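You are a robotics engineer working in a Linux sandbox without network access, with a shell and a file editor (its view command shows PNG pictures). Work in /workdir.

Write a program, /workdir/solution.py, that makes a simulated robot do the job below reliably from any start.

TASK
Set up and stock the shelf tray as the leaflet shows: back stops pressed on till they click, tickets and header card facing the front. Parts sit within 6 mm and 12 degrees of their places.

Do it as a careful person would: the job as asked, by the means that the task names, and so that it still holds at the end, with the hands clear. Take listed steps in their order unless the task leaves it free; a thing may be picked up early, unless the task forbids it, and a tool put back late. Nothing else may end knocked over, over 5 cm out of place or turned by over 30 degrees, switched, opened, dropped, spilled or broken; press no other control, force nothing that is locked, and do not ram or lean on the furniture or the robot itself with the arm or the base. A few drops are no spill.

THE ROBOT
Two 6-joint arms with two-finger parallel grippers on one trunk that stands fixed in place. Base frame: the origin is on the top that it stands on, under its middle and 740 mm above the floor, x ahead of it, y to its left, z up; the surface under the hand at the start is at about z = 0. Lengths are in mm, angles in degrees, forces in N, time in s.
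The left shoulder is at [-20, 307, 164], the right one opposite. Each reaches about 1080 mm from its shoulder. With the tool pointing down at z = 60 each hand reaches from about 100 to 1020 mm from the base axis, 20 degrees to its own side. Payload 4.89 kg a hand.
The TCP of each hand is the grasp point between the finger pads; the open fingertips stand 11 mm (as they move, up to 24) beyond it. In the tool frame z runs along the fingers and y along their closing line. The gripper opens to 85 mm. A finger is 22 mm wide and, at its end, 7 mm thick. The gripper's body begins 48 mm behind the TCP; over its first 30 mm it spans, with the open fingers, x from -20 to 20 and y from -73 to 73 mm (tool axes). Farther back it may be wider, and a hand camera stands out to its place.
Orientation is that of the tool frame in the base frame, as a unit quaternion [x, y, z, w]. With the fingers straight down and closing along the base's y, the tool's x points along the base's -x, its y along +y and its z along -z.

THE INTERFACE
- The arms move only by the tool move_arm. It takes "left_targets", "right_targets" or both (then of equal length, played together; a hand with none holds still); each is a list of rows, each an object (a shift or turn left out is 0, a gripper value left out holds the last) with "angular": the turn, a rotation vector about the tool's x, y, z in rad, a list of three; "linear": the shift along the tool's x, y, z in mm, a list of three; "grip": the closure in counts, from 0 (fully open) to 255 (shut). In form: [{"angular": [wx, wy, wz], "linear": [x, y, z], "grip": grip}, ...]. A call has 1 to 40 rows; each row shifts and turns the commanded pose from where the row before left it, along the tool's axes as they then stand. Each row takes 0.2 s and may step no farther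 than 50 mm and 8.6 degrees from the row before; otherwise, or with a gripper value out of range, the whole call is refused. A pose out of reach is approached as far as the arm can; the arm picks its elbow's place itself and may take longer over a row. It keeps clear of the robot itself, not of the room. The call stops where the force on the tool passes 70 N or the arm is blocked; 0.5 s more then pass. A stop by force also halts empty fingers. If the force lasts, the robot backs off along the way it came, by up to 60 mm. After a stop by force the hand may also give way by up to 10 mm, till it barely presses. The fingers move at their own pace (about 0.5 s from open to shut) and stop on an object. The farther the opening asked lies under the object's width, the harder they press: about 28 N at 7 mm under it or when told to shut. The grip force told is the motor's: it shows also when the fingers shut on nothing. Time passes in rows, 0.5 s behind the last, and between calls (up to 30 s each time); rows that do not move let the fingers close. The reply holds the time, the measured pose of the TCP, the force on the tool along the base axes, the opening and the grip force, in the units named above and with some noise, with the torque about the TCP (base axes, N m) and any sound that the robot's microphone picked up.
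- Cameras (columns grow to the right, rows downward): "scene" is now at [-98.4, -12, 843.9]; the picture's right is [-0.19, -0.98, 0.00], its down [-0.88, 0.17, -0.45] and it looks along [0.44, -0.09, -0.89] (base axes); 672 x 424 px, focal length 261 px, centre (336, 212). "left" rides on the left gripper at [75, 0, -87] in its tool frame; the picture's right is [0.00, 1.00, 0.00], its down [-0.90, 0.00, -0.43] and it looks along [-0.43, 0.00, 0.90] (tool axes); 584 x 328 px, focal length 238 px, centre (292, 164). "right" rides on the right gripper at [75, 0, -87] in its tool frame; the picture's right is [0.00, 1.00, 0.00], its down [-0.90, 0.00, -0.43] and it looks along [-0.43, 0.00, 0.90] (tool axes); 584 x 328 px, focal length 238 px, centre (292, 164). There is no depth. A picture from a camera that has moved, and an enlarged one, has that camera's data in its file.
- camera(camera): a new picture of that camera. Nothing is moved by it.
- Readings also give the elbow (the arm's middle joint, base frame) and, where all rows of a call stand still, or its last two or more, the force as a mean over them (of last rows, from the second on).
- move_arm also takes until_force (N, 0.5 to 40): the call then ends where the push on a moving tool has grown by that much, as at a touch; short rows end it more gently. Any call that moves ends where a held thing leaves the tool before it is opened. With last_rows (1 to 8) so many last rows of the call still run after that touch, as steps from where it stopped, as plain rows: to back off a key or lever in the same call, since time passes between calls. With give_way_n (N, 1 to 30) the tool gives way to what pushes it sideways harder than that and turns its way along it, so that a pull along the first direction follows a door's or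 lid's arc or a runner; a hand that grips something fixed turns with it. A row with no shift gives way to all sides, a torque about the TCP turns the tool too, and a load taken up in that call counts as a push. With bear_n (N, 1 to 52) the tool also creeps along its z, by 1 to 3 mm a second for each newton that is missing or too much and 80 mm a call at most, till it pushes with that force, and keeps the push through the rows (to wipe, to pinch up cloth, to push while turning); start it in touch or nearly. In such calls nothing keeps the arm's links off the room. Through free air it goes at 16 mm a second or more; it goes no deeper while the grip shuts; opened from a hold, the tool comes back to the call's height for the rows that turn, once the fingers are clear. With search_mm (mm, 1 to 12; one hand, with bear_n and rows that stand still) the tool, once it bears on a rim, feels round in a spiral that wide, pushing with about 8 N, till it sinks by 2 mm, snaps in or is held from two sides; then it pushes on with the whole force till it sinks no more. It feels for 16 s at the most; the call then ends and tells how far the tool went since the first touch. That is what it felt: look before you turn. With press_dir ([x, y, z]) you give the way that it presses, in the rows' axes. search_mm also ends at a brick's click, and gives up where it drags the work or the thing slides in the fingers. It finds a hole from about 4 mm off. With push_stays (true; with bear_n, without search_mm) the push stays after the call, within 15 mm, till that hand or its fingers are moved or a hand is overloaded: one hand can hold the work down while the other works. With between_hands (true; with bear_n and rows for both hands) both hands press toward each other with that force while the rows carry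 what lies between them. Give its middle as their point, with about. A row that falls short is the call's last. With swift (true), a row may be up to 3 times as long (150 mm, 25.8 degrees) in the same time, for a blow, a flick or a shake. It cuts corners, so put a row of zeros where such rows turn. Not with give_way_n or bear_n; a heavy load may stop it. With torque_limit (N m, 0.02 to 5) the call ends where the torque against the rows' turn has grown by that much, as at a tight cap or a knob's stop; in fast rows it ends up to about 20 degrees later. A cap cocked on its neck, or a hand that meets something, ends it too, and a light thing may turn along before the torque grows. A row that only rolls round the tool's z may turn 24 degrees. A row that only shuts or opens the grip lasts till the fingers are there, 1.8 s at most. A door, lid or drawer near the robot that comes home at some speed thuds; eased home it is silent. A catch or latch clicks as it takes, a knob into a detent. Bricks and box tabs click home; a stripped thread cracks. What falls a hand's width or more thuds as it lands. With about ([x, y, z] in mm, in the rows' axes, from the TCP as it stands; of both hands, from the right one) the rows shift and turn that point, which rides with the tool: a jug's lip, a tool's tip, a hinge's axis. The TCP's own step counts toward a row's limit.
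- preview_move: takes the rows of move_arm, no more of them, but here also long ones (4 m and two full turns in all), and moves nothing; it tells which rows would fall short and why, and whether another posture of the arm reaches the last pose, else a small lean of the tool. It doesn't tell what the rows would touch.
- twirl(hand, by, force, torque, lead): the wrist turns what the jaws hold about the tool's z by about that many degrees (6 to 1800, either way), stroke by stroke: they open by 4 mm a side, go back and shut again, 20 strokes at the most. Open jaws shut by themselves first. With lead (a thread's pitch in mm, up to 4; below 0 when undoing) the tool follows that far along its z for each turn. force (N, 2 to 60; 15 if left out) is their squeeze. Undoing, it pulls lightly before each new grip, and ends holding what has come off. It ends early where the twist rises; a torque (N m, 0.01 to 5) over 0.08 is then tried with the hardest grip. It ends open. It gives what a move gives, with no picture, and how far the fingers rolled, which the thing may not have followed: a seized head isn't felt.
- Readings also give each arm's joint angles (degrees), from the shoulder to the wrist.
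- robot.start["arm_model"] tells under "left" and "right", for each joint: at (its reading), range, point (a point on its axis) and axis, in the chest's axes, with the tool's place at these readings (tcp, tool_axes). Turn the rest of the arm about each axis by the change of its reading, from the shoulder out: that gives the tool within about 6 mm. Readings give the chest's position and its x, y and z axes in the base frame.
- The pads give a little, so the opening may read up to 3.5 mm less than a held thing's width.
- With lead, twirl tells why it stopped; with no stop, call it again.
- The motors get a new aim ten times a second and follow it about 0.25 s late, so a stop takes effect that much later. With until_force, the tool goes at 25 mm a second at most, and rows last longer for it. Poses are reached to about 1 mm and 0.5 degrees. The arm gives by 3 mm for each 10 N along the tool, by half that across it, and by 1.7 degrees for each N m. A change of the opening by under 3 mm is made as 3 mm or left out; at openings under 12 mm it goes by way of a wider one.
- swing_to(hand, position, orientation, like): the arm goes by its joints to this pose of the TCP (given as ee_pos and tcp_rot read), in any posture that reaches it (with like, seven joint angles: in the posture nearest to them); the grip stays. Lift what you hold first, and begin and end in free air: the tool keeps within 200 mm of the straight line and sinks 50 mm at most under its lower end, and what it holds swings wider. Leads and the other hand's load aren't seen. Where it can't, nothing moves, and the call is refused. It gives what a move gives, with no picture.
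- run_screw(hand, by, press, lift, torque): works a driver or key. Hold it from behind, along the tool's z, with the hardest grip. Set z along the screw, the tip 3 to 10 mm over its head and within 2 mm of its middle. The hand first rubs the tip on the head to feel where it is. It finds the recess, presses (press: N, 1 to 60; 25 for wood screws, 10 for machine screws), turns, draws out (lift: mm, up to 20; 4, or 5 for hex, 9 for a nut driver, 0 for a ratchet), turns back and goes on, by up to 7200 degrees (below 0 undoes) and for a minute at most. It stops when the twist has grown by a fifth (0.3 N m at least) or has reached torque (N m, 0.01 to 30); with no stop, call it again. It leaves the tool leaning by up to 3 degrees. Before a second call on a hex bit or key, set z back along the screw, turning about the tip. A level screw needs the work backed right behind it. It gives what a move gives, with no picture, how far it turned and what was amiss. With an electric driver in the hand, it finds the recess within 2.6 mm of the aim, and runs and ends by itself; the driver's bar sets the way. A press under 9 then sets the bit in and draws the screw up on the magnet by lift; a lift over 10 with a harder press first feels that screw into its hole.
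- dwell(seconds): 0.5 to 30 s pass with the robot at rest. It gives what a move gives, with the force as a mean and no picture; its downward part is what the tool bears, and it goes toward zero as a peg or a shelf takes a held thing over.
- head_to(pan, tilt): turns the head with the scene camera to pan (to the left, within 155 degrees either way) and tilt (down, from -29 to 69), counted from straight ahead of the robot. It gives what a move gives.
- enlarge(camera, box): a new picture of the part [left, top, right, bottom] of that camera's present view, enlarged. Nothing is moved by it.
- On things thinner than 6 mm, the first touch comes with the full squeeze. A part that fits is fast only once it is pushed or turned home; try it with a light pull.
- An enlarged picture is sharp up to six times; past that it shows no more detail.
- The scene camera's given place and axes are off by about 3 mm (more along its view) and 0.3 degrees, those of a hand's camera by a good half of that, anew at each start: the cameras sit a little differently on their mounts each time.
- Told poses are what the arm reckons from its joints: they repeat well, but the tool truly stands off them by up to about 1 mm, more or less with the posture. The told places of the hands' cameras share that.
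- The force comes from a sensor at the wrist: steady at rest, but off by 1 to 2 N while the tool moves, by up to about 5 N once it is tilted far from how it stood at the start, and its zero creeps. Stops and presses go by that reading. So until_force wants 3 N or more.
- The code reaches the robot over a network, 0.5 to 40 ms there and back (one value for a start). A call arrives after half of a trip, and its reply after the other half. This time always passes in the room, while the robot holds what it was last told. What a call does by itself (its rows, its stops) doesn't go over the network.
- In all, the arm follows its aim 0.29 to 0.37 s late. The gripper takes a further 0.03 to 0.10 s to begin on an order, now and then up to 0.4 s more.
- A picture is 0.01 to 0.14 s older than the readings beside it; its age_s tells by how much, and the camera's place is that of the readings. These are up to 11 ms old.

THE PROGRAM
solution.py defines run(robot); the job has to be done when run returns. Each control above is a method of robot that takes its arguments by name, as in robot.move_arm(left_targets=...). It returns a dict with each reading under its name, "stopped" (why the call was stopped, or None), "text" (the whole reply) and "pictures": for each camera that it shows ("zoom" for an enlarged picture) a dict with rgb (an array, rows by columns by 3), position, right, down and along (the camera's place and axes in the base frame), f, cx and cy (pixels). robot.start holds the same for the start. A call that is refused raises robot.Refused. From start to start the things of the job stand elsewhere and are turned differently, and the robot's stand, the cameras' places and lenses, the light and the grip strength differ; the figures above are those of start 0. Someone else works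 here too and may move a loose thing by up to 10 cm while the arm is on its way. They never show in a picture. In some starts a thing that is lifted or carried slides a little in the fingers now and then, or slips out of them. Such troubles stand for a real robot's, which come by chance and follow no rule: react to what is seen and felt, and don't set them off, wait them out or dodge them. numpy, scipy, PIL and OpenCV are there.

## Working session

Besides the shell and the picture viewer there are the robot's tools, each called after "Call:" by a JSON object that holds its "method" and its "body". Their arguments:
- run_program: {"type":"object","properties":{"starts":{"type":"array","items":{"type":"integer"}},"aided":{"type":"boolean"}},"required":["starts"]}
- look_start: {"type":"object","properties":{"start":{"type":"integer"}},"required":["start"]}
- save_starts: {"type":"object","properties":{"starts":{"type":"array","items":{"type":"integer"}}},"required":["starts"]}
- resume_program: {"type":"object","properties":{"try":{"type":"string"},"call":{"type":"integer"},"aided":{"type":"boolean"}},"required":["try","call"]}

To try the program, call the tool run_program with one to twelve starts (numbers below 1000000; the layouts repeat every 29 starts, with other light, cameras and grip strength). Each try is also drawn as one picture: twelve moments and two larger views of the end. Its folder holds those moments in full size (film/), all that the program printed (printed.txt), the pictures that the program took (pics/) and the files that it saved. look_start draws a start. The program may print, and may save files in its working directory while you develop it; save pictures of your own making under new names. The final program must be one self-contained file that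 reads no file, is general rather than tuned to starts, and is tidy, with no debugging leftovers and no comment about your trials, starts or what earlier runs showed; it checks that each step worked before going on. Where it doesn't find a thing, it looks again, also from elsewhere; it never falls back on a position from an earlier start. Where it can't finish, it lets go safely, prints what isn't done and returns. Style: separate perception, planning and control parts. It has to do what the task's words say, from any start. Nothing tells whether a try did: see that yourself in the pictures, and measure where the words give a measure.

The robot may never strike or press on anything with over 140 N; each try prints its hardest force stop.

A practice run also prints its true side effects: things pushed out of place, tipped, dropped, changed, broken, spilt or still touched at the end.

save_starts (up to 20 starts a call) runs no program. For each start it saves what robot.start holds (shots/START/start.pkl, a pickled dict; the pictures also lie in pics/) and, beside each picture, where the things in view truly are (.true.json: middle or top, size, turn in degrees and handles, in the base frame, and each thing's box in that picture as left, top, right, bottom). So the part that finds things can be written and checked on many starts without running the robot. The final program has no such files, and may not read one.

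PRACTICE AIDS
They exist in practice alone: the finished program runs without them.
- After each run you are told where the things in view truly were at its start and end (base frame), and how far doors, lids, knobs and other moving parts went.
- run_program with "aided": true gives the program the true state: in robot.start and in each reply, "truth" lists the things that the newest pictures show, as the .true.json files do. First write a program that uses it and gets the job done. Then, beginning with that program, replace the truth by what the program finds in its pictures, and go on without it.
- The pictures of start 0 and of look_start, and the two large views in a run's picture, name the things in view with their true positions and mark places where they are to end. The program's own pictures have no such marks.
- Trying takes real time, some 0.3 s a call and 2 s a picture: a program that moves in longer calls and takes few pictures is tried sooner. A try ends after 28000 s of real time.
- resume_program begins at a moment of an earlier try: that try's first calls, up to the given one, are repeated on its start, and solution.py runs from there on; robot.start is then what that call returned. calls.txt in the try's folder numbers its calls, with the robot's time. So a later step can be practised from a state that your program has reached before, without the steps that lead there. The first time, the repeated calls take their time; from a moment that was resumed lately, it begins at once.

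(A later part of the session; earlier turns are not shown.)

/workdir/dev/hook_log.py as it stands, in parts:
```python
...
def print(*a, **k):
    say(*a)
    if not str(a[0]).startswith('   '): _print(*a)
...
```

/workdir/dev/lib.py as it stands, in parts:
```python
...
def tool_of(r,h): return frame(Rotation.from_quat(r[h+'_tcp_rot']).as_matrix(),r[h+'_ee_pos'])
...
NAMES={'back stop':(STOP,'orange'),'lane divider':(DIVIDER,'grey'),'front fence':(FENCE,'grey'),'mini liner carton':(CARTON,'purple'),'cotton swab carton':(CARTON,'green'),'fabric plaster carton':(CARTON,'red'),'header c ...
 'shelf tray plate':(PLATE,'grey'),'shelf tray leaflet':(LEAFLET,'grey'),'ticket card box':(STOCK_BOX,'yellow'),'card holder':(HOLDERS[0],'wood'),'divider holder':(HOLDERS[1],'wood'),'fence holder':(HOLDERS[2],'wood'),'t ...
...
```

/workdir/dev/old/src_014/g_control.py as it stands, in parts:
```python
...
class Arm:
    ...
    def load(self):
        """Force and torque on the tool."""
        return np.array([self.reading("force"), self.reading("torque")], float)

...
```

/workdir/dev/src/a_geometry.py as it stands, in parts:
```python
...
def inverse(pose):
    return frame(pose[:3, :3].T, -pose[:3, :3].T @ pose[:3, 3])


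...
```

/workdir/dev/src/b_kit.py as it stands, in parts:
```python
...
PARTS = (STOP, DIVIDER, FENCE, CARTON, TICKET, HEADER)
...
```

Call:
{"method": "run_program", "body": {"starts": [1,5,13,22]}}

```text
start 1: the program ran to its end; ended at 622 s after 252 calls; force stops 0; side effects: st wall0 is still touched; picture: runs/018_start1/film.png
truly, at the start (base frame, mm): shelf tray plate middle [304.0, -9.0, 18.0], turned 176.0 degrees; lane divider middle [235.0, 187.0, 36.0], turned 17.0 degrees; lane divider middle [225.0, 219.0, 36.0], turned 17.0 degrees; lane divider middle [215.0, 252.0, 36.0], turned 17.0 degrees; lane divider middle [205.0, 284.0, 36.0], turned 17.0 degrees; front fence middle [503.0, -3.0, 26.0], turned -88.0 degrees; header card middle [603.0, -267.0, 73.0], turned -57.0 degrees; mini liner carton middle [255.0, -505.0, 44.0], turned 4.0 degrees; purple price ticket middle [225.0, -304.0, 24.0], turned -58.0 degrees; cotton swab carton middle [451.0, -197.0, 44.0], turned 142.0 degrees; green price ticket middle [145.0, -177.0, 24.0], turned -58.0 degrees; fabric plaster carton middle [357.0, -216.0, 44.0], turned -172.0 degrees; red price ticket middle [185.0, -241.0, 24.0], turned -58.0 degrees; back stop middle [294.0, 416.0, 8.0], turned -46.0 degrees; back stop middle [382.0, 315.0, 8.0], turned -177.0 degrees; back stop middle [497.0, 328.0, 8.0], turned 146.0 degrees
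truly, at the end (base frame, mm): shelf tray plate middle [304.0, -9.0, 18.0], turned 176.0 degrees; lane divider middle [191.0, -14.0, 48.0], turned -94.0 degrees; lane divider middle [266.0, -14.0, 40.0], turned -94.0 degrees; lane divider middle [414.0, -24.0, 40.0], turned -94.0 degrees; lane divider middle [340.0, -19.0, 40.0], turned 86.0 degrees; front fence middle [503.0, -3.0, 26.0], turned -88.0 degrees; header card middle [603.0, -267.0, 73.0], turned -57.0 degrees; mini liner carton middle [255.0, -505.0, 44.0], turned 4.0 degrees; purple price ticket middle [225.0, -304.0, 24.0], turned -58.0 degrees; cotton swab carton middle [451.0, -197.0, 44.0], turned 142.0 degrees; green price ticket middle [145.0, -177.0, 24.0], turned -58.0 degrees; fabric plaster carton middle [357.0, -216.0, 44.0], turned -172.0 degrees; red price ticket middle [185.0, -241.0, 24.0], turned -58.0 degrees; back stop middle [378.0, -14.0, 48.0], turned 176.0 degrees; back stop middle [304.0, -9.0, 48.0], turned 176.0 degrees; back stop middle [230.0, -4.0, 48.0], turned 176.0 degrees
SETBACK the divider didn't go into its slot
"solution.py", line 1956, in recover
    raise setback
  File "solution.py", line 1947, in do_step
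    self.put(carry)
    ~~~~~~~~^^^^^^^
  File "solution.py", line 1909, in put
    self.lower(arm, spot)
    ~~~~~~~~~~^^^^^^^^^^^
  File "solution.py", line 1898, in lower
    raise Setback(f"the {arm.hold.part.name} didn't go into its slot")
<run_path>.Setback: the divider didn't go into its slot

start 5: the program ran to its end; ended at 737 s after 290 calls; force stops 0; side effects: none; picture: runs/018_start5/film.png
truly, at the start (base frame, mm): shelf tray plate middle [284.0, 66.0, 18.0], turned 174.0 degrees; lane divider middle [244.0, 267.0, 36.0], turned 26.0 degrees; lane divider middle [229.0, 297.0, 36.0], turned 26.0 degrees; lane divider middle [214.0, 328.0, 36.0], turned 26.0 degrees; lane divider middle [199.0, 358.0, 36.0], turned 26.0 degrees; front fence middle [488.0, 151.0, 26.0], turned -93.0 degrees; header card middle [622.0, -156.0, 73.0], turned -101.0 degrees; mini liner carton middle [508.0, -195.0, 44.0], turned 134.0 degrees; purple price ticket middle [144.0, -254.0, 24.0], turned -74.0 degrees; cotton swab carton middle [307.0, -347.0, 44.0], turned -87.0 degrees; green price ticket middle [104.0, -109.0, 24.0], turned -74.0 degrees; fabric plaster carton middle [373.0, -117.0, 44.0], turned -141.0 degrees; red price ticket middle [124.0, -182.0, 24.0], turned -74.0 degrees; back stop middle [356.0, 390.0, 36.0], turned -68.0 degrees; back stop middle [554.0, 488.0, 8.0], turned 149.0 degrees; shelf tray leaflet middle [670.0, 203.0, 133.0], turned -93.0 degrees
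truly, at the end (base frame, mm): shelf tray plate middle [284.0, 66.0, 18.0], turned 174.0 degrees; lane divider middle [394.0, 46.0, 40.0], turned 84.0 degrees; lane divider middle [320.0, 54.0, 40.0], turned 84.0 degrees; lane divider middle [247.0, 62.0, 40.0], turned 84.0 degrees; lane divider middle [173.0, 70.0, 40.0], turned -96.0 degrees; front fence middle [291.0, 128.0, 30.0], turned -6.0 degrees; header card middle [276.0, -16.0, 77.0], turned -6.0 degrees; mini liner carton middle [361.0, 92.0, 56.0], turned 174.0 degrees; purple price ticket middle [367.0, 143.0, 28.0], turned -6.0 degrees; cotton swab carton middle [288.0, 100.0, 56.0], turned -6.0 degrees; green price ticket middle [293.0, 152.0, 28.0], turned -7.0 degrees; fabric plaster carton middle [214.0, 107.0, 56.0], turned 173.0 degrees; red price ticket middle [220.0, 159.0, 28.0], turned -6.0 degrees; back stop middle [284.0, 66.0, 48.0], turned -6.0 degrees; back stop middle [358.0, 58.0, 48.0], turned -6.0 degrees; back stop middle [210.0, 74.0, 48.0], turned 174.0 degrees

start 13: the program ran to its end; ended at 890 s after 386 calls; force stops 0; side effects: none; picture: runs/018_start13/film.png
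truly, at the start (base frame, mm): shelf tray plate middle [328.0, 200.0, 18.0], turned -90.0 degrees; lane divider middle [250.0, 377.0, 36.0], turned -4.0 degrees; lane divider middle [253.0, 411.0, 36.0], turned -4.0 degrees; lane divider middle [255.0, 445.0, 36.0], turned -4.0 degrees; lane divider middle [257.0, 479.0, 36.0], turned -4.0 degrees; front fence middle [490.0, 168.0, 26.0], turned -93.0 degrees; header card middle [418.0, -176.0, 73.0], turned -75.0 degrees; mini liner carton middle [367.0, 9.0, 44.0], turned 175.0 degrees; purple price ticket middle [288.0, -166.0, 24.0], turned -82.0 degrees; cotton swab carton middle [165.0, -16.0, 44.0], turned 178.0 degrees; green price ticket middle [267.0, -17.0, 24.0], turned -82.0 degrees; fabric plaster carton middle [149.0, 108.0, 44.0], turned -37.0 degrees; red price ticket middle [278.0, -91.0, 24.0], turned -82.0 degrees; back stop middle [171.0, 598.0, 8.0], turned 156.0 degrees; back stop middle [243.0, 565.0, 36.0], turned -126.0 degrees; back stop middle [396.0, 584.0, 8.0], turned -95.0 degrees
truly, at the end (base frame, mm): shelf tray plate middle [328.0, 200.0, 18.0], turned -90.0 degrees; lane divider middle [336.0, 237.0, 40.0], turned 0.0 degrees; lane divider middle [335.0, 163.0, 40.0], turned 0.0 degrees; lane divider middle [255.0, 446.0, 36.0], turned -4.0 degrees; lane divider middle [336.0, 311.0, 40.0], turned 0.0 degrees; front fence middle [490.0, 168.0, 26.0], turned -93.0 degrees; header card middle [418.0, -176.0, 73.0], turned -75.0 degrees; mini liner carton middle [367.0, 9.0, 44.0], turned 175.0 degrees; purple price ticket middle [288.0, -166.0, 24.0], turned -82.0 degrees; cotton swab carton middle [165.0, -16.0, 44.0], turned 178.0 degrees; green price ticket middle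 [267.0, -17.0, 24.0], turned -82.0 degrees; fabric plaster carton middle [149.0, 108.0, 44.0], turned -37.0 degrees; red price ticket middle [278.0, -91.0, 24.0], turned -82.0 degrees; back stop middle [328.0, 126.0, 48.0], turned -90.0 degrees; back stop middle [328.0, 274.0, 48.0], turned -90.0 degrees; back stop middle [328.0, 200.0, 48.0], turned 90.0 degrees
SETBACK the divider wasn't where it had been
SETBACK the divider wasn't where it had been
SETBACK the divider wasn't where it had been
SETBACK the divider wasn't where it had been
SETBACK the divider wasn't where it had been
SETBACK the divider wasn't where it had been
SETBACK the divider wasn't where it had been
SETBACK the divider wasn't where it had been
SETBACK the divider wasn't where it had been
SETBACK the divider wasn't where it had been
SETBACK the divider wasn't where it had been
SETBACK the divider wasn't where it had been
SETBACK the divider wasn't where it had been
SETBACK the divider wasn't where it had been
SETBACK the divider wasn't where it had been
SETBACK the divider wasn't where it had been
SETBACK the divider wasn't where it had been

start 22: the program ran to its end; ended at 540 s after 207 calls; force stops 0; side effects: none; picture: runs/018_start22/film.png
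truly, at the start (base frame, mm): shelf tray plate middle [328.0, 0.0, 18.0], turned -90.0 degrees; lane divider middle [219.0, 194.0, 36.0], turned 8.0 degrees; lane divider middle [215.0, 228.0, 36.0], turned 8.0 degrees; lane divider middle [210.0, 262.0, 36.0], turned 8.0 degrees; lane divider middle [205.0, 295.0, 36.0], turned 8.0 degrees; front fence middle [472.0, -1.0, 26.0], turned -93.0 degrees; header card middle [452.0, -274.0, 73.0], turned -91.0 degrees; mini liner carton middle [323.0, -209.0, 44.0], turned 52.0 degrees; cotton swab carton middle [306.0, -459.0, 44.0], turned -46.0 degrees; green price ticket middle [188.0, -135.0, 24.0], turned -92.0 degrees; fabric plaster carton middle [556.0, -229.0, 44.0], turned 152.0 degrees; red price ticket middle [186.0, -210.0, 24.0], turned -92.0 degrees; back stop middle [332.0, 303.0, 36.0], turned -63.0 degrees; back stop middle [388.0, 415.0, 8.0], turned 28.0 degrees; back stop middle [555.0, 369.0, 8.0], turned -117.0 degrees; shelf tray leaflet middle [627.0, 79.0, 133.0], turned -88.0 degrees
truly, at the end (base frame, mm): shelf tray plate middle [328.0, 0.0, 18.0], turned -90.0 degrees; lane divider middle [337.0, 37.0, 40.0], turned 0.0 degrees; lane divider middle [335.0, 111.0, 40.0], turned 0.0 degrees; lane divider middle [336.0, -37.0, 40.0], turned 0.0 degrees; lane divider middle [337.0, -111.0, 40.0], turned 0.0 degrees; front fence middle [473.0, -2.0, 26.0], turned -93.0 degrees; header card middle [452.0, -274.0, 73.0], turned -91.0 degrees; mini liner carton middle [323.0, -209.0, 44.0], turned 52.0 degrees; purple price ticket middle [183.0, -285.0, 24.0], turned -92.0 degrees; cotton swab carton middle [306.0, -459.0, 44.0], turned -46.0 degrees; green price ticket middle [188.0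, -135.0, 24.0], turned -92.0 degrees; fabric plaster carton middle [556.0, -229.0, 44.0], turned 152.0 degrees; red price ticket middle [186.0, -210.0, 24.0], turned -92.0 degrees; back stop middle [328.0, 74.0, 48.0], turned -90.0 degrees; back stop middle [328.0, 0.0, 48.0], turned 90.0 degrees; back stop middle [328.0, -74.0, 48.0], turned -90.0 degrees
SETBACK the fence slipped out of the fingers
w(arm, legs, gap)
    ~~~~~~~~~~~^^^^^^^^^^^^^^^^
  File "solution.py", line 1730, in follow
    arm.follow(legs, gap)
    ~~~~~~~~~~^^^^^^^^^^^
  File "solution.py", line 1639, in follow
    stopped = self.play(poses[1:] or poses, gap)
  File "solution.py", line 1622, in play
    raise Setback(f"the {part.name} slipped out of the fingers")
<run_path>.Setback: the fence slipped out of the fingers
```

```bash
cat /tmp/feas.txt; cd /workdir/runs; for s in 1 5 13 22; do echo "--- $s"; grep -E "CARRY|short|slid|clicked|SETBACK|calibrated" 018_start$s/trace.txt | cut -c1-130 | awk '/CARRY/{printf "\n%s %s %s %s %s ",$4,$5,$6,$7,$8;next}{printf "%s; ",$0}' | sed 's/  */ /g' | head -24; done
```

```text
                                                  ~~~~~~~^^^^^^^^^^^^^^^^^^^^^^^^^^^^^^^^^^^^^^^^^^^
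                                                  ~~~~~~~^^^^^^^^^^^^^^^^^^^^^^^^^^^^^^^^^^^^^^^^^^^
                                                  ~~~~~~~^^^^^^^^^^^^^^^^^^^^^^^^^^^^^^^^^^^^^^^^^^^
                                                  ~~~~~~~^^^^^^^^^^^^^^^^^^^^^^^^^^^^^^^^^^^^^^^^^^^
                                                  ~~~~~~~^^^^^^^^^^^^^^^^^^^^^^^^^^^^^^^^^^^^^^^^^^^
                                                 ^^^^^^^^^^^^^^^^^^^^^^^^^^^^^^^^^^^^^^^^^^^^^^^^^^^^^^^^^^^^^^^^^^^^^^^^^^
                                                 ^^^^^^^^^^^^^^^^^^^^^^^^^^^^^^^^^^^^^^^^^^^^^^^^^^^^^^^^^^^^^^^^^^^^^^^^^^
                                                 ^^^^^^^^^^^^^^^^^^^^^^^^^^^^^^^^^^^^^^^^^^^^^^^^^^^^^^^^^^^^^^^^^^^^^^^^^^
                                                 ^^^^^^^^^^^^^^^^^^^^^^^^^^^^^^^^^^^^^^^^^^^^^^^^^^^^^^^^^^^^^^^^^^^^^^^^^^
                                                 ^^^^^^^^^^^^^^^^^^^^^^^^^^^^^^^^^^^^^^^^^^^^^^^^^^^^^^^^^^^^^^^^^^^^^^^^^^
                                ~~~~^^^^^^^^^^^^^^^^^^^^^^^^^^^^^^^^^^^^^^^^^^^^^^^^^^^^^^^^^^^^^^^^^^^^^^^^^^^^^^^^^^^^^^^^^^^^^^^^^^^
                                ~~~~^^^^^^^^^^^^^^^^^^^^^^^^^^^^^^^^^^^^^^^^^^^^^^^^^^^^^^^^^^^^^^^^^^^^^^^^^^^^^^^^^^^^^^^^^^^^^^^^^^^
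                                ~~~~^^^^^^^^^^^^^^^^^^^^^^^^^^^^^^^^^^^^^^^^^^^^^^^^^^^^^^^^^^^^^^^^^^^^^^^^^^^^^^^^^^^^^^^^^^^^^^^^^^^
                                ~~~~^^^^^^^^^^^^^^^^^^^^^^^^^^^^^^^^^^^^^^^^^^^^^^^^^^^^^^^^^^^^^^^^^^^^^^^^^^^^^^^^^^^^^^^^^^^^^^^^^^^
                                ~~~~^^^^^^^^^^^^^^^^^^^^^^^^^^^^^^^^^^^^^^^^^^^^^^^^^^^^^^^^^^^^^^^^^^^^^^^^^^^^^^^^^^^^^^^^^^^^^^^^^^^
    r=cy.meeting is not None or next((r for r in (P.route(a,b,loaded(p,cy.pick.grasp),q,OPEN_HAND,p) for q in cy.put.rests) if r),None)
    r=cy.meeting is not None or next((r for r in (P.route(a,b,loaded(p,cy.pick.grasp),q,OPEN_HAND,p) for q in cy.put.rests) if r),None)
    r=cy.meeting is not None or next((r for r in (P.route(a,b,loaded(p,cy.pick.grasp),q,OPEN_HAND,p) for q in cy.put.rests) if r),None)
    r=cy.meeting is not None or next((r for r in (P.route(a,b,loaded(p,cy.pick.grasp),q,OPEN_HAND,p) for q in cy.put.rests) if r),None)
    r=cy.meeting is not None or next((r for r in (P.route(a,b,loaded(p,cy.pick.grasp),q,OPEN_HAND,p) for q in cy.put.rests) if r),None)
    r=cy.meeting is not None or next((r for r in (P.route(a,b,loaded(p,cy.pick.grasp),q,OPEN_HAND,p) for q in cy.put.rests) if r),None)
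    r=cy.meeting is not None or next((r for r in (P.route(a,b,loaded(p,cy.pick.grasp),q,OPEN_HAND,p) for q in cy.put.rests) if r),None)
    r=cy.meeting is not None or next((r for r in (P.route(a,b,loaded(p,cy.pick.grasp),q,OPEN_HAND,p) for q in cy.put.rests) if r),None)
    r=cy.meeting is not None or next((r for r in (P.route(a,b,loaded(p,cy.pick.grasp),q,OPEN_HAND,p) for q in cy.put.rests) if r),None)
    r=cy.meeting is not None or next((r for r in (P.route(a,b,loaded(p,cy.pick.grasp),q,OPEN_HAND,p) for q in cy.put.rests) if r),None)
    r=cy.meeting is not None or next((r for r in (P.route(a,b,loaded(p,cy.pick.grasp),q,OPEN_HAND,p) for q in cy.put.rests) if r),None)
    r=cy.meeting is not None or next((r for r in (P.route(a,b,loaded(p,cy.pick.grasp),q,OPEN_HAND,p) for q in cy.put.rests) if r),None)
    r=cy.meeting is not None or next((r for r in (P.route(a,b,loaded(p,cy.pick.grasp),q,OPEN_HAND,p) for q in cy.put.rests) if r),None)
    r=cy.meeting is not None or next((r for r in (P.route(a,b,loaded(p,cy.pick.grasp),q,OPEN_HAND,p) for q in cy.put.rests) if r),None)
    r=cy.meeting is not None or next((r for r in (P.route(a,b,loaded(p,cy.pick.grasp),q,OPEN_HAND,p) for q in cy.put.rests) if r),None)
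  File "/workdir/dev/feas.py", line 43, in <genexpr>
  File "/workdir/dev/feas.py", line 43, in <genexpr>
  File "/workdir/dev/feas.py", line 43, in <genexpr>
  File "/workdir/dev/feas.py", line 43, in <genexpr>
  File "/workdir/dev/feas.py", line 43, in <genexpr>
  File "/workdir/dev/feas.py", line 43, in <genexpr>
  File "/workdir/dev/feas.py", line 43, in <genexpr>
  File "/workdir/dev/feas.py", line 43, in <genexpr>
  File "/workdir/dev/feas.py", line 43, in <genexpr>
  File "/workdir/dev/feas.py", line 43, in <genexpr>
  File "/workdir/dev/feas.py", line 43, in <module>
  File "/workdir/dev/feas.py", line 43, in <module>
  File "/workdir/dev/feas.py", line 43, in <module>
  File "/workdir/dev/feas.py", line 43, in <module>
  File "/workdir/dev/feas.py", line 43, in <module>
  File "solution", line 1521, in rises
  File "solution", line 1521, in rises
  File "solution", line 1521, in rises
  File "solution", line 1521, in rises
  File "solution", line 1521, in rises
  File "solution", line 1529, in route
  File "solution", line 1529, in route
  File "solution", line 1529, in route
  File "solution", line 1529, in route
  File "solution", line 1529, in route
0 TIMEOUT
AttributeError: 'NoneType' object has no attribute 'tool'
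AttributeError: 'NoneType' object has no attribute 'tool'
AttributeError: 'NoneType' object has no attribute 'tool'
AttributeError: 'NoneType' object has no attribute 'tool'
AttributeError: 'NoneType' object has no attribute 'tool'
Traceback (most recent call last):
Traceback (most recent call last):
Traceback (most recent call last):
Traceback (most recent call last):
Traceback (most recent call last):
1 TIMEOUT
2 wall650 [[-169, 170], [-170, 169]] l2l2r3 l3l3l3r2 l1 r2r3 l4l5l11>l4 r2 14s
3 wall600 [[-170, 169], [-15, 169]] l2l2rH17 r3r3r3r2 l2 l14!>l16>r2r2l4 l5l6r8>l5 r2 23s
4 wall800 [[-170, 169], [2, 169]] l4l12>l2 l3l3l3l1 r1 r10>r2r2r2 l2r2l4 r2 12s
5 wall800 [[-170, 169], [-170, 170]] l2l11>l2 l3r4r4r4 l2 r2r2r3 l3l4l5 r2 16s
6 wall750 [[-170, 169], [-169, 170]] l2l2l12>l2 r4r4r4r4 r2 r7>l2r3l4 r3r4l5 r2 43s
7 TIMEOUT
8 wall900 [[-169, 170], [-170, 170]] l3l2r21>l2 l8l2l3l2 l2 l2l2r2 r3r3l3 l2 19s
9 wall600 [[-169, 170], [-170, 169]] l2r5l12>l2 l3l3l3r2 l1 r2r2l2  r2 16s
10 wall700 [[-170, 169], [-170, 170]] rH18l12>l2l12>l2 l3l2r4r4 l2 r2r3l3 r3l5l5 r2 51s
11 wall750 [[-170, 169], [-51, 170]] l2r3l18>l2 l3l2l3l2 r2 r10>r2r2l2 l3l3l3 r2 30s
12 wall500 [[-169, 170], [-170, 170]] r2r2r2 r3r3r3r2 r2 r8>r2r2r3 r4l6r7 r3 10s
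13 wall900 [[-169, 170], [-169, 169]] l3l12>l2lH16 l3r5r5l3 r1 l2r3l3 l2r2r4 l2 19s
14 wall800 [[-169, 170], [-169, 170]]  l3l3l4l3 r1 l2l3r8 r2l2l3 l1 10s
15 TIMEOUT
16 wall700 [[-169, 170], [-170, 169]] l2r3FAIL(back stop@[124. 333.]) l3l3l3l2 r2 l2r2r3 r2l4l5 r2 15s
17 TIMEOUT
18 TIMEOUT
19 wall900 [[-170, 169], [-169, 169]] l2l5l12>l2 l3l2l4l3 l2 l2l3l3 r3r4r4 l3 19s
20 wall800 [[-169, 170], [-170, 169]] l12>l2 l3l3l3l2 l2 r2r2r3 r3r3r3 l2 12s
21 wall900 [[-169, 170], [-170, 170]] l2l2l12>l2 l3l3l3l2 l2 l2l2l3 r2l2r4 l2 11s
22 wall700 [[-170, 169], [-169, 170]] l2l12>l2l12>l2 l3l2l4r3 r1 r2r3r3 r2r2l4 r2 18s
23 wall750 [[-169, 170], [-169, 169]] l11>l2l11>l2 l3l2l3l2 l2 r2r2r3 l3r3l4 r2 17s
24 wall750 [[-169, 170], [-169, 170]] l2l2 r3l3l3l2 r2 r2l2r2 l3l4l4 r2 10s
25 wall600 [[-169, 170], [-170, 170]] l2r3lH16 l3r3r3r2 l2 r2r2r3  r2 12s
26 wall900 [[-170, 169], [-169, 170]] l2lH17 l3l3l3l4 l2 l9>l3r3r3 l3l3r5 r2 17s
27 wall700 [[-169, 170], [-170, 169]] l2l2l12>l2 l3l2l3l2 r2 r2r2r2 r3l4FAIL(red ticket@[ 189. -375.]) r2 25s
28 wall700 [[-170, 170], [-169, 170]] l2l13>l2l12>l2 l6r3r3r2 l2 r2r2 r3r3l5 r2 13s
--- 1
 calibrated 4 (array([ 1.94, -0.06, -3.41, 0.25, -0.09, 0.11]), array([303.4, -9.1, 0. ]), np.float64(176.01)); calibrated 4 (array([ 0.4 , -1.36, -3.07, -0.07, 0.01, 0.13]), array([303.5, -8.2, 0. ]), np.float64(175.77)); 
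#53) back stop right right short 0.3; 
#67) back stop left left short 1.8; clicked True; 
#83) back stop left left short -0.1; 
#97) back stop left left short 1.2; clicked True; 
#112) back stop left left short -0.2; 
#126) back stop left left short 1.7; clicked True; 
#141) divider left left cost short 11.7; slid 8.1; short (1.2, 0) 11.6; short (-1.2, 0) 11.5; short (2.4, 0) 11.6; short (-2.4, 0) 11.9; short (0, 1.5) 20.3; short (0, -1.5) 11.8; short (1.2, 1.5) 20.7; short (-1.2, 1.5) 20.7; short (1.2, -1.5) 11.5; short (-1.2, -1.5) 11.4; short (3.6, 0) 8.6; 
#178) divider right right cost short 11.2; slid 8.1; short (1.2, 0) 11.6; short (-1.2, 0) 8.4; 
#198) divider left left cost short 11.7; slid 0.1; short (1.2, 0) -0.4; 
#216) divider left left cost short 11.9; slid 7.2; short (1.2, 0) 19.8; short (-1.2, 0) 18.9; short (2.4, 0) 19.1; short (-2.4, 0) 19.5; short (0, 1.5) 19.5; short (0, -1.5) 11.7; short (1.2, 1.5) 19.5; short (-1.2, 1.5) 18.8; short (1.2, -1.5) 10.0; short (-1.2, -1.5) 11.9; short (3.6, 0) 18.2; short (-3.6, 0) 12.2; SETBACK the divider didn't go into its slot; --- 5
 calibrated 4 (array([ 0.65, 0.03, -2.14, -0.14, 0.03, -0.06]), array([285.1, 66.8, 0. ]), np.float64(173.79)); calibrated 4 (array([ 1.49, -0.69, 1.14, -0.12, -0.16, 0.17]), array([284.6, 66.7, 0. ]), np.float64(173.59)); 
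#53) back stop left left short 1.3; clicked True; 
#69) back stop left left short 1.1; clicked True; 
#84) back stop left left short 0.4; 
#98) back stop left left short 1.6; clicked True; 
#113) divider left left cost short -0.1; 
#126) divider right right cost short 0.4; 
#140) divider right right cost short -0.0; 
#153) divider right right cost short 10.9; slid 0.2; short (1.2, 0) 9.4; short (-1.2, 0) 11.5; short (2.4, 0) 0.1; 
#174) fence left left cost short 9.4; slid 0.1; short (1.2, 0) -0.0; 
#192) purple carton right right short 0.3; 
#206) red carton right right short 0.0; 
#219) green carton right right short 0.5; 
#232) green ticket left left short -0.1; 
#246) red ticket left left short 0.1; 
#259) purple ticket left left short 0.1; 
#272) header card right right short 21.7; slid 0.1; short (1.2, 0) 0.0; --- 13
 calibrated 4 (array([-1.11, -0.81, -2.24, -0.03, -0.2 , 0.09]), array([327.3, 199.8, 0. ]), np.float64(-90.01)); calibrated 4 (array([ 0.95, 0.78, 1.54, -0.16, -0.01, 0.2 ]), array([327.3, 199.6, 0. ]), np.float64(-90.26)); 
#53) back stop left left short 1.9; clicked True; 
#71) back stop left right short 2.4; clicked True; 
#97) back stop left left short 1.3; 
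#112) back stop left left short 1.7; clicked True; 
#127) divider left left cost short 0.5; 
#140) divider right right cost short 9.9; slid 0.0; short (1.2, 0) 10.5; short (-1.2, 0) 9.9; short (2.4, 0) 12.2; short (-2.4, 0) 11.7; short (0, 1.5) 12.0; short (0, -1.5) -0.1; 
#168) divider right right cost short 0.0; 
#181) divider left left cost SETBACK the divider wasn't where it had been; 
#194) divider left left cost SETBACK the divider wasn't where it had been; 
#206) divider left left cost SETBACK the divider wasn't where it had been; 
#218) divider left left cost SETBACK the divider wasn't where it had been; 
#230) divider left left cost SETBACK the divider wasn't where it had been; 
#242) divider left left cost SETBACK the divider wasn't where it had been; 
#254) divider left left cost SETBACK the divider wasn't where it had been; 
#266) divider left left cost SETBACK the divider wasn't where it had been; 
#278) divider left left cost SETBACK the divider wasn't where it had been; 
#290) divider left left cost SETBACK the divider wasn't where it had been; 
#302) divider left left cost SETBACK the divider wasn't where it had been; 
#314) divider left left cost SETBACK the divider wasn't where it had been; 
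#326) divider left left cost SETBACK the divider wasn't where it had been; 
#338) divider left left cost SETBACK the divider wasn't where it had been; 
#350) divider left left cost SETBACK the divider wasn't where it had been; 
#362) divider left left cost SETBACK the divider wasn't where it had been; 
--- 22
 calibrated 4 (array([-0.94, -1.72, -2.72, -0.22, -0.07, 0.05]), array([3.278e+02, 1.000e-01, 0.000e+00]), np.float64(-89.98)); calibrated 4 (array([ 0.96, -0.52, -2.16, -0.05, 0.16, -0.02]), array([328. , 0.4, 0. ]), np.float64(-89.85)); 
#53) back stop left left short 1.2; clicked True; 
#69) back stop left left short 0.5; 
#83) back stop left left short 6.8; slid 5.4; short (0, 0) 6.8; clicked True; 
#102) back stop left left short 1.3; 
#116) back stop left left short 1.4; clicked True; 
#131) divider left left cost short 0.1; 
#144) divider left left cost short 0.2; 
#157) divider left left cost short -0.1; 
#170) divider right right cost short -0.2; 
#184) fence right right cost SETBACK the fence slipped out of the fingers; 
```

View /workdir/runs/018_start5/film.png

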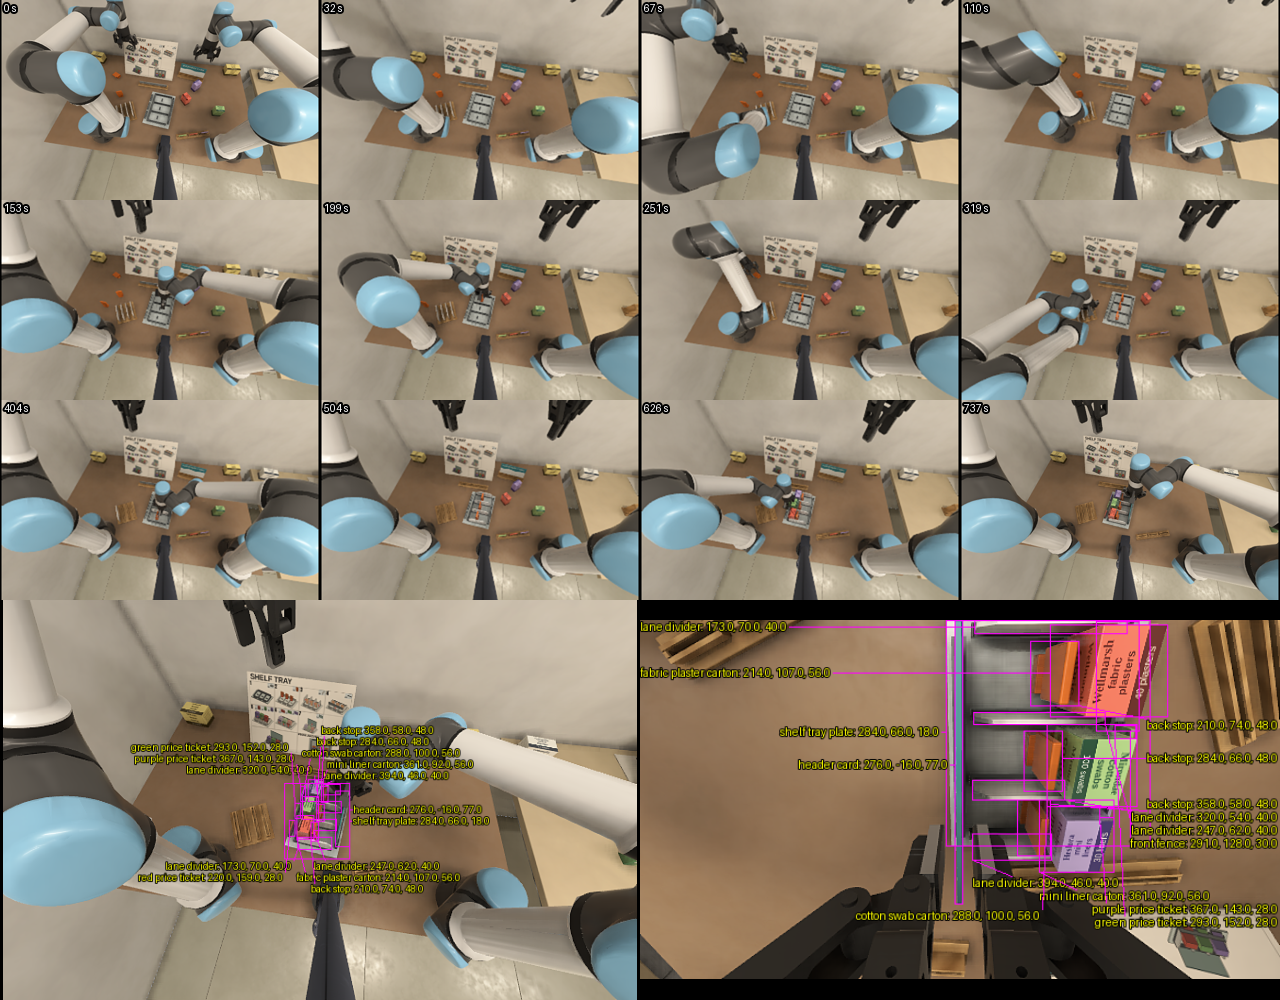

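```bash
cd /workdir/runs; awk '/after #141/,/after #178/' 018_start1/trace.txt | cut -c1-190 | sed 's/np.float64//g' | head -60; echo; awk '/after #181/,/after #194/' 018_start13/trace.txt | cut -c1-190
```

```text
== CARRY (after #141) divider left left cost 3.3 from [215. 251.  35.] to [413.3 -25.5  39.5] 86 plate grasp [-14.   0.  28.] [ 0.  0. -1.] 4.0
#142 t393 l travel<pick [228.2, 254.9, 152.9] F[0.3, 1.0, 0.5] T[-0.13, 0.03, 0.0] g16.8/0.1  
   fit measure<size_up<pick divider holder [219.6 234.5   0. ] -162.59 moved [0.2 0.5] 0.1 sup 0.42 401 [0.29 0.23 0.24]
   fit measure<size_up<pick divider [214.1 250.6  35.5] -162.7 moved [ 0.4 -0. ] -0.1 sup 0.81 100 [0.59 0.23 0.21]
   presence size_up<pick divider 0.47/0.00
#145 t398 l feel<pick [227.4, 255.2, 63.6] F[0.5, 1.1, 1.1] T[-0.16, 0.08, 0.0] g16.8/0.1  
#146 t399 l set_gap<take_hold<pick [227.4, 255.2, 63.6] F[0.4, 0.8, 1.0] T[-0.14, 0.03, -0.01] g4.0/33.2  
#147 t401 l move_by<pick [227.3, 255.3, 93.4] F[0.3, 0.9, 0.2] T[-0.12, 0.04, 0.0] g4.0/32.8  
#148 t406 l travel<put [412.0, -39.8, 157.5] F[0.1, 1.2, 0.4] T[-0.17, 0.02, 0.01] g4.0/32.3  
   fit measure<put plate [303.1  -9.3   0. ] 175.96 moved [-0. -0.] -0.1 sup 0.75 1111 [0.12 0.1  0.08]
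#150 t410 l feel<lower<put [413.0, -40.2, 100.8] F[0.4, 1.0, 0.6] T[-0.15, 0.04, 0.02] g4.0/32.6  
#151 t414 l feel<touch<lower<put [413.0, -39.8, 79.3] F[1.2, 1.0, 1.3] T[-0.17, 0.06, 0.0] g4.0/33.5 TOUCH20 
   short 11.7
#152 t416 l attempt<lower<put [412.0, -39.4, 93.0] F[0.4, 1.1, -0.3] T[-0.14, 0.06, -0.02] g4.0/32.4  
#153 t418 l feel<touch<attempt<lower<put [416.4, -40.1, 87.7] F[0.5, 0.9, 1.0] T[-0.05, 0.02, 0.0] g4.0/32.4 TOUCH9 
   slid 8.1
#154 t419 l attempt<lower<put [416.2, -39.7, 89.7] F[0.5, 0.7, -0.2] T[-0.1, 0.06, 0.01] g4.0/33.0  
#155 t422 l feel<touch<attempt<lower<put [412.9, -39.0, 79.2] F[1.2, 0.9, 0.7] T[-0.14, 0.05, -0.04] g4.0/32.4 TOUCH11 
   short (1.2, 0) 11.6
#156 t423 l attempt<lower<put [412.9, -38.9, 89.8] F[0.6, 1.0, 0.1] T[-0.14, 0.07, -0.02] g4.0/32.7  
#157 t426 l feel<touch<attempt<lower<put [412.4, -40.8, 79.1] F[0.7, 1.0, 1.0] T[-0.13, -0.04, 0.0] g4.0/33.4 TOUCH12 
   short (-1.2, 0) 11.5
#158 t427 l attempt<lower<put [412.3, -40.7, 90.2] F[0.3, 1.0, -0.1] T[-0.13, 0.03, 0.0] g4.0/33.0  
#159 t430 l feel<touch<attempt<lower<put [412.9, -37.7, 79.2] F[1.0, 1.0, 1.6] T[-0.16, 0.04, -0.01] g4.0/32.9 TOUCH13 
   short (2.4, 0) 11.6
#160 t432 l attempt<lower<put [412.4, -37.3, 90.0] F[0.7, 0.5, -0.1] T[-0.06, 0.08, 0.0] g4.0/32.8  
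#161 t435 l feel<touch<attempt<lower<put [412.5, -42.7, 79.5] F[0.6, 1.2, 1.2] T[-0.17, -0.01, -0.01] g4.0/33.0 TOUCH11 
   short (-2.4, 0) 11.9
#162 t436 l attempt<lower<put [412.4, -42.5, 89.7] F[0.3, 0.7, -0.1] T[-0.09, 0.04, -0.01] g4.0/33.1  
#163 t438 l feel<touch<attempt<lower<put [410.6, -39.8, 87.9] F[0.2, 0.4, 0.7] T[-0.05, 0.01, -0.01] g4.0/32.9 TOUCH6 
   short (0, 1.5) 20.3
#164 t439 l attempt<lower<put [410.7, -39.8, 89.5] F[-0.4, 1.2, 0.1] T[-0.15, -0.08, -0.02] g4.0/32.5  
#165 t442 l feel<touch<attempt<lower<put [413.6, -39.9, 79.4] F[0.3, 1.3, 2.1] T[-0.14, 0.11, -0.01] g4.0/32.8 TOUCH12 
   short (0, -1.5) 11.8
#166 t443 l attempt<lower<put [413.8, -39.9, 89.4] F[0.1, 0.9, 0.1] T[-0.14, 0.0, 0.01] g4.0/32.7  
#167 t444 l feel<touch<attempt<lower<put [411.2, -38.4, 88.3] F[0.6, 0.5, 1.6] T[-0.04, 0.08, 0.0] g4.0/33.1 TOUCH4 
   short (1.2, 1.5) 20.7
#168 t445 l attempt<lower<put [411.0, -38.3, 90.2] F[0.6, 0.7, -0.3] T[-0.11, 0.07, -0.01] g4.0/33.1  
#169 t447 l feel<touch<attempt<lower<put [410.8, -40.5, 88.3] F[0.5, 1.1, 1.0] T[-0.14, 0.06, 0.0] g4.0/32.6 TOUCH5 
   short (-1.2, 1.5) 20.7
#170 t448 l attempt<lower<put [410.9, -40.5, 90.1] F[0.6, 0.9, -0.2] T[-0.14, 0.09, -0.01] g4.0/33.1  
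#171 t450 l feel<touch<attempt<lower<put [413.8, -39.0, 79.1] F[0.1, 1.0, 2.1] T[-0.14, 0.03, 0.01] g4.0/32.6 TOUCH13 
   short (1.2, -1.5) 11.5
#172 t452 l attempt<lower<put [413.6, -38.9, 89.5] F[0.4, 1.1, 0.1] T[-0.15, 0.03, -0.02] g4.0/32.6  
#173 t455 l feel<touch<attempt<lower<put [413.8, -40.9, 79.0] F[0.0, 0.9, 1.2] T[-0.09, 0.05, 0.01] g4.0/33.0 TOUCH11 
   short (-1.2, -1.5) 11.4
#174 t456 l attempt<lower<put [413.5, -40.8, 89.9] F[-0.5, 0.8, 0.1] T[-0.11, -0.09, 0.0] g4.0/33.2  
#175 t460 l feel<touch<attempt<lower<put [413.0, -36.2, 76.2] F[0.5, 0.8, 1.2] T[-0.01, 0.02, -0.02] g4.0/33.1 TOUCH14 
   short (3.6, 0) 8.6
#176 t461 l set_gap<let_go<put [413.0, -36.2, 76.2] F[0.4, 1.0, 0.3] T[-0.15, 0.04, -0.01] g14.1/0.0  
#177 t463 l move_by<put [412.4, -35.8, 156.1] F[0.3, 0.6, 0.0] T[-0.09, 0.05, -0.02] g14.1/0.0  
   fit put divider [412.9 -24.9  39.5] 85.93 moved [0.7 0.4] -0.0 sup 0.39 118 [0.34 0.81 0.47]
   presence put divider -1.00/0.00
== CARRY (after #178) divider right right cost 3.3 from [204. 283.  35.] to [339.4 -20.4  39.5] -94 plate grasp [14.  0. 28.] [ 0.  0. -1.] 4.0

== CARRY (after #181) divider left left cost 3.3 from [255. 446.  36.] to [335.1  88.6  39.5] 0 plate grasp [18.  0. 28.] [-0.26  0.   -0.97] 4.0
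#182 t480 r travel<pick [200.8, -126.4, 686.6] F[0.4, 0.7, 0.6] T[-0.1, 0.07, 0.01] g13.9/0.0  
#183 t484 l travel<pick [272.3, 444.2, 153.6] F[0.9, -0.6, 0.2] T[0.1, 0.08, -0.02] g16.8/0.2  
   fit measure<size_up<pick divider holder [253.7 429.2   0. ] -3.67 moved [-0.1 -0.1] 0.2 sup 0.45 450 [0.43 0.2  0.26]
   fit measure<size_up<pick divider [254.6 446.   35.5] -3.71 moved [-0.2 -0.2] -0.0 sup 0.90 100 [0.47 0.14 0.21]
   presence size_up<pick divider -1.00/0.00
#186 t489 l travel<look_from<find_again<size_up<pick [299.2, 464.0, 260.7] F[0.6, -0.3, -0.4] T[0.06, 0.09, 0.0] g85.1/0.1  
#188 t494 l travel<look_from<find_again<size_up<pick [211.5, 354.7, 260.1] F[0.2, 0.2, -0.2] T[-0.02, 0.05, 0.0] g85.1/0.1  
#190 t499 l travel<look_from<find_again<size_up<pick [298.7, 350.1, 259.8] F[0.2, -0.1, 0.0] T[0.01, 0.03, 0.01] g85.1/0.0  
   search divider holder [253. 428.   0.] -4 0.98/3.43
SETBACK the divider wasn't where it had been
#193 t501 l set_gap<recover [298.7, 350.5, 259.8] F[0.2, -0.2, -0.1] T[0.02, 0.03, 0.01] g16.8/0.0  
#194 t502 l move_by<recover [298.8, 350.3, 320.3] F[0.7, -0.5, -0.7] T[0.1, 0.09, -0.03] g16.8/0.2  
== CARRY (after #194) divider left left cost 3.3 from [254. 445.  36.] to [335.1  88.6  39.5] 0 plate grasp [18.  0. 28.] [-0.26  0.   -0.97] 4.0
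```

```bash
cd /workdir/runs; ls -d 01[0-7]*; ls 014_start1 2>/dev/null || ls $(ls -d 014* | head -1); cat ../dev/m3.py | head -50
```

```text
010_start22
011_start22
012_start22
013_start22
013_start51
014_start10
014_start12
014_start17
014_start2
014_start26
014_start3
014_start5
014_start8
015_start14
016_start14
017_start17
017_start3
calls.txt
film
film.png
log.pkl
pics
printed.txt
solution.py
from m1 import *
S=collections.defaultdict(list)
np.set_printoptions(linewidth=200,suppress=True)
for s in eval(sys.argv[1]):
    R=load_run(f'014_start{s}');E=[e for e in R['pics'] if 'file' in e];base=merged(e['truth'] for e in E)
    L=views_of(R,[[e for e in E if e['side']==c][0] for c in SIDES],True);L=dict(zip(SIDES,(v.lens for v in L)))
    for a,b in zip(E,E[1:]):
        if a['tag'].startswith('take<pick') and 'find_spot' in b['tag']:
            res=[];tr=[]
            for e in (a,b):
                v=View(pic(e),L[e['side']],*robot_of(e['state']));w=world_at(R,e,base);tool=tool_of(e['state'],e['side'])
                P=[x for x in w.things if x.kind in (STOP,DIVIDER,FENCE,CARTON,TICKET,HEADER)]
                if not P: break
                p=min(P,key=lambda x:np.linalg.norm(x.pose[:3,3]-tool[:3,3]))
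                if np.linalg.norm(p.pose[:3,3]-tool[:3,3])>100: break
                tr.append(inverse(tool)@p.pose)
                if e is a: off=tr[0].copy();off[1,3]=0;p0=p
                if p.kind is not p0.kind: break
                down=-tool[2,:3]
                st=tool@off if e is a else tool@shift(*(7*down))@res[0][0]
                f=fit_outline([v],p.kind.shape,st,[(1,0,0,0,0,0),(*(down*(2 if e is a else 11)),0,0,0),(0,0,0,0,1 if e is a else 6,0)],4 if e is a else 12,None,(p.colour,),tool@shift(z=12))
                res.append((inverse(tool)@f.pose,f))
            if len(res)==2:
                d=(res[1][0]-res[0][0])[:3,3];t=(tr[1]-tr[0])[:3,3];rot=np.degrees(rotation_vector(res[1][0]@inverse(res[0][0])))[1];trot=np.degrees(rotation_vector(tr[1]@inverse(tr[0])))[1]
                S[p.kind.name].append(((d-t)[0],(d-t)[2],rot-trot,res[1][1].support,*res[1][1].doubt))
                if np.linalg.norm(t)>2 or np.linalg.norm(d)>2.5 or abs(rot)>1.5: print(s,b['n'],p.name,'true',t.round(1),round(trot,1),'seen',d.round(1),round(rot,1),res[1][1].doubt.round(1))
for k,v in sorted(S.items()):
    v=np.array(v);print(f'{k:24}',len(v),'med',np.median(v,0).round(2),'sd',v.std(0).round(2)[:4])
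```

```bash
cd /workdir/dev; cat > /tmp/a.py <<'E'
import sys; sys.path.insert(0,'/workdir/dev')
from lib import *
np.set_printoptions(linewidth=200,suppress=True)
for s in (2,3,5,8,10,12,17,26):
    R=pickle.load(open(f'/workdir/runs/014_start{s}/log.pkl','rb'));E=[e for e in R['log'] if e.get('truth') and 'pic' in e];n=0
    for a,b in zip(E,E[1:]):
        if a['tag'].startswith('take<pick') and 'find_spot' in b['tag']:
            tr=[]
            for e in (a,b):
                tool=tool_of(e['state'],e['side']);P=[t for t in e['truth'] if t['name'] in NAMES and NAMES[t['name']][0] in PARTS]
                if not P: break
                p=min(P,key=lambda t:np.linalg.norm(t['centre']-tool[:3,3]))
                if np.linalg.norm(p['centre']-tool[:3,3])>100: break
                tr.append((p,inverse(tool)@np.r_[p['centre'],1],tool))
            if len(tr)==2:
                n+=1;d=(tr[1][1]-tr[0][1])[:3]
                if np.linalg.norm(d)>1.6 or (tr[1][0]['tilt']>0.5 and tr[0][0]['tilt']<1): print(s,b['n'],tr[0][0]['name'],'in hand',tr[0][1][:3].round(),'moved',d.round(1),'tilt',tr[0][0]['tilt'],tr[1][0]['tilt'],'down',(-tr[0][2][2,:3]).round(2))
    print(s,n,'carries')
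E
python3 /tmp/a.py
```

```text
2 98 lane divider in hand [23.  1. 31.] moved [-0.8 -0.7  2.2] tilt 0 3 down [0. 0. 1.]
2 111 lane divider in hand [22. -0. 30.] moved [0.3 0.3 0.4] tilt 0 1 down [ 0.   -0.01  1.  ]
2 206 purple price ticket in hand [ 2.  0. 21.] moved [-0.5 -1.3  1.2] tilt 0 0 down [ 0.17 -0.    0.99]
2 15 carries
3 2 carries
5 177 mini liner carton in hand [-1. -0. 52.] moved [0.2 0.4 0. ] tilt 0 1 down [-0.  0.  1.]
5 259 purple price ticket in hand [ 1. -0. 21.] moved [ 1.   0.2 -0.7] tilt 0 1 down [0. 0. 1.]
5 272 green price ticket in hand [-0. -0. 21.] moved [-0.6 -0.9  0.3] tilt 0 1 down [ 0.   -0.01  1.  ]
5 286 red price ticket in hand [-0. -0. 21.] moved [-0.4  0.4 -0.8] tilt 0 1 down [0. 0. 1.]
5 15 carries
8 82 back stop in hand [ 7. -0. 18.] moved [1.4 0.7 0.8] tilt 96 0 down [0.77 0.   0.64]
8 110 lane divider in hand [-34.   0.  44.] moved [-1.8 -0.  -0.4] tilt 0 0 down [-0.  0.  1.]
8 149 lane divider in hand [22. -0. 29.] moved [-1.   1.2 -0.5] tilt 0 0 down [-0.  0.  1.]
8 215 purple price ticket in hand [-0. -0. 21.] moved [ 1.2 -0.7 -0.5] tilt 0 1 down [0. 0. 1.]
8 15 carries
10 9 carries
12 10 carries
17 51 back stop in hand [ 0. -0. 32.] moved [-0.  -0.   4.7] tilt 0 0 down [ 0. -0.  1.]
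17 109 back stop in hand [-1. -0. 33.] moved [0.7 0.6 5.1] tilt 0 0 down [-0. -0.  1.]
17 225 cotton swab carton in hand [ 0.  0. 53.] moved [-0.  -0.7  4.1] tilt 0 0 down [0. 0. 1.]
17 279 red price ticket in hand [ 0.  0. 21.] moved [-0.2 -0.3  2.9] tilt 0 0 down [-0.01 -0.    1.  ]
17 294 header card in hand [-1. -0. 62.] moved [-0.2  0.7  4.6] tilt 0 0 down [-0.  0.  1.]
17 18 carries
26 173 lane divider in hand [17. -0. 36.] moved [-0.9  0.9  3.7] tilt 0 4 down [-0.26 -0.    0.97]
26 309 header card in hand [ 0. -1. 61.] moved [-0.8  1.6  0.6] tilt 0 0 down [-0. -0.  1.]
26 19 carries
```

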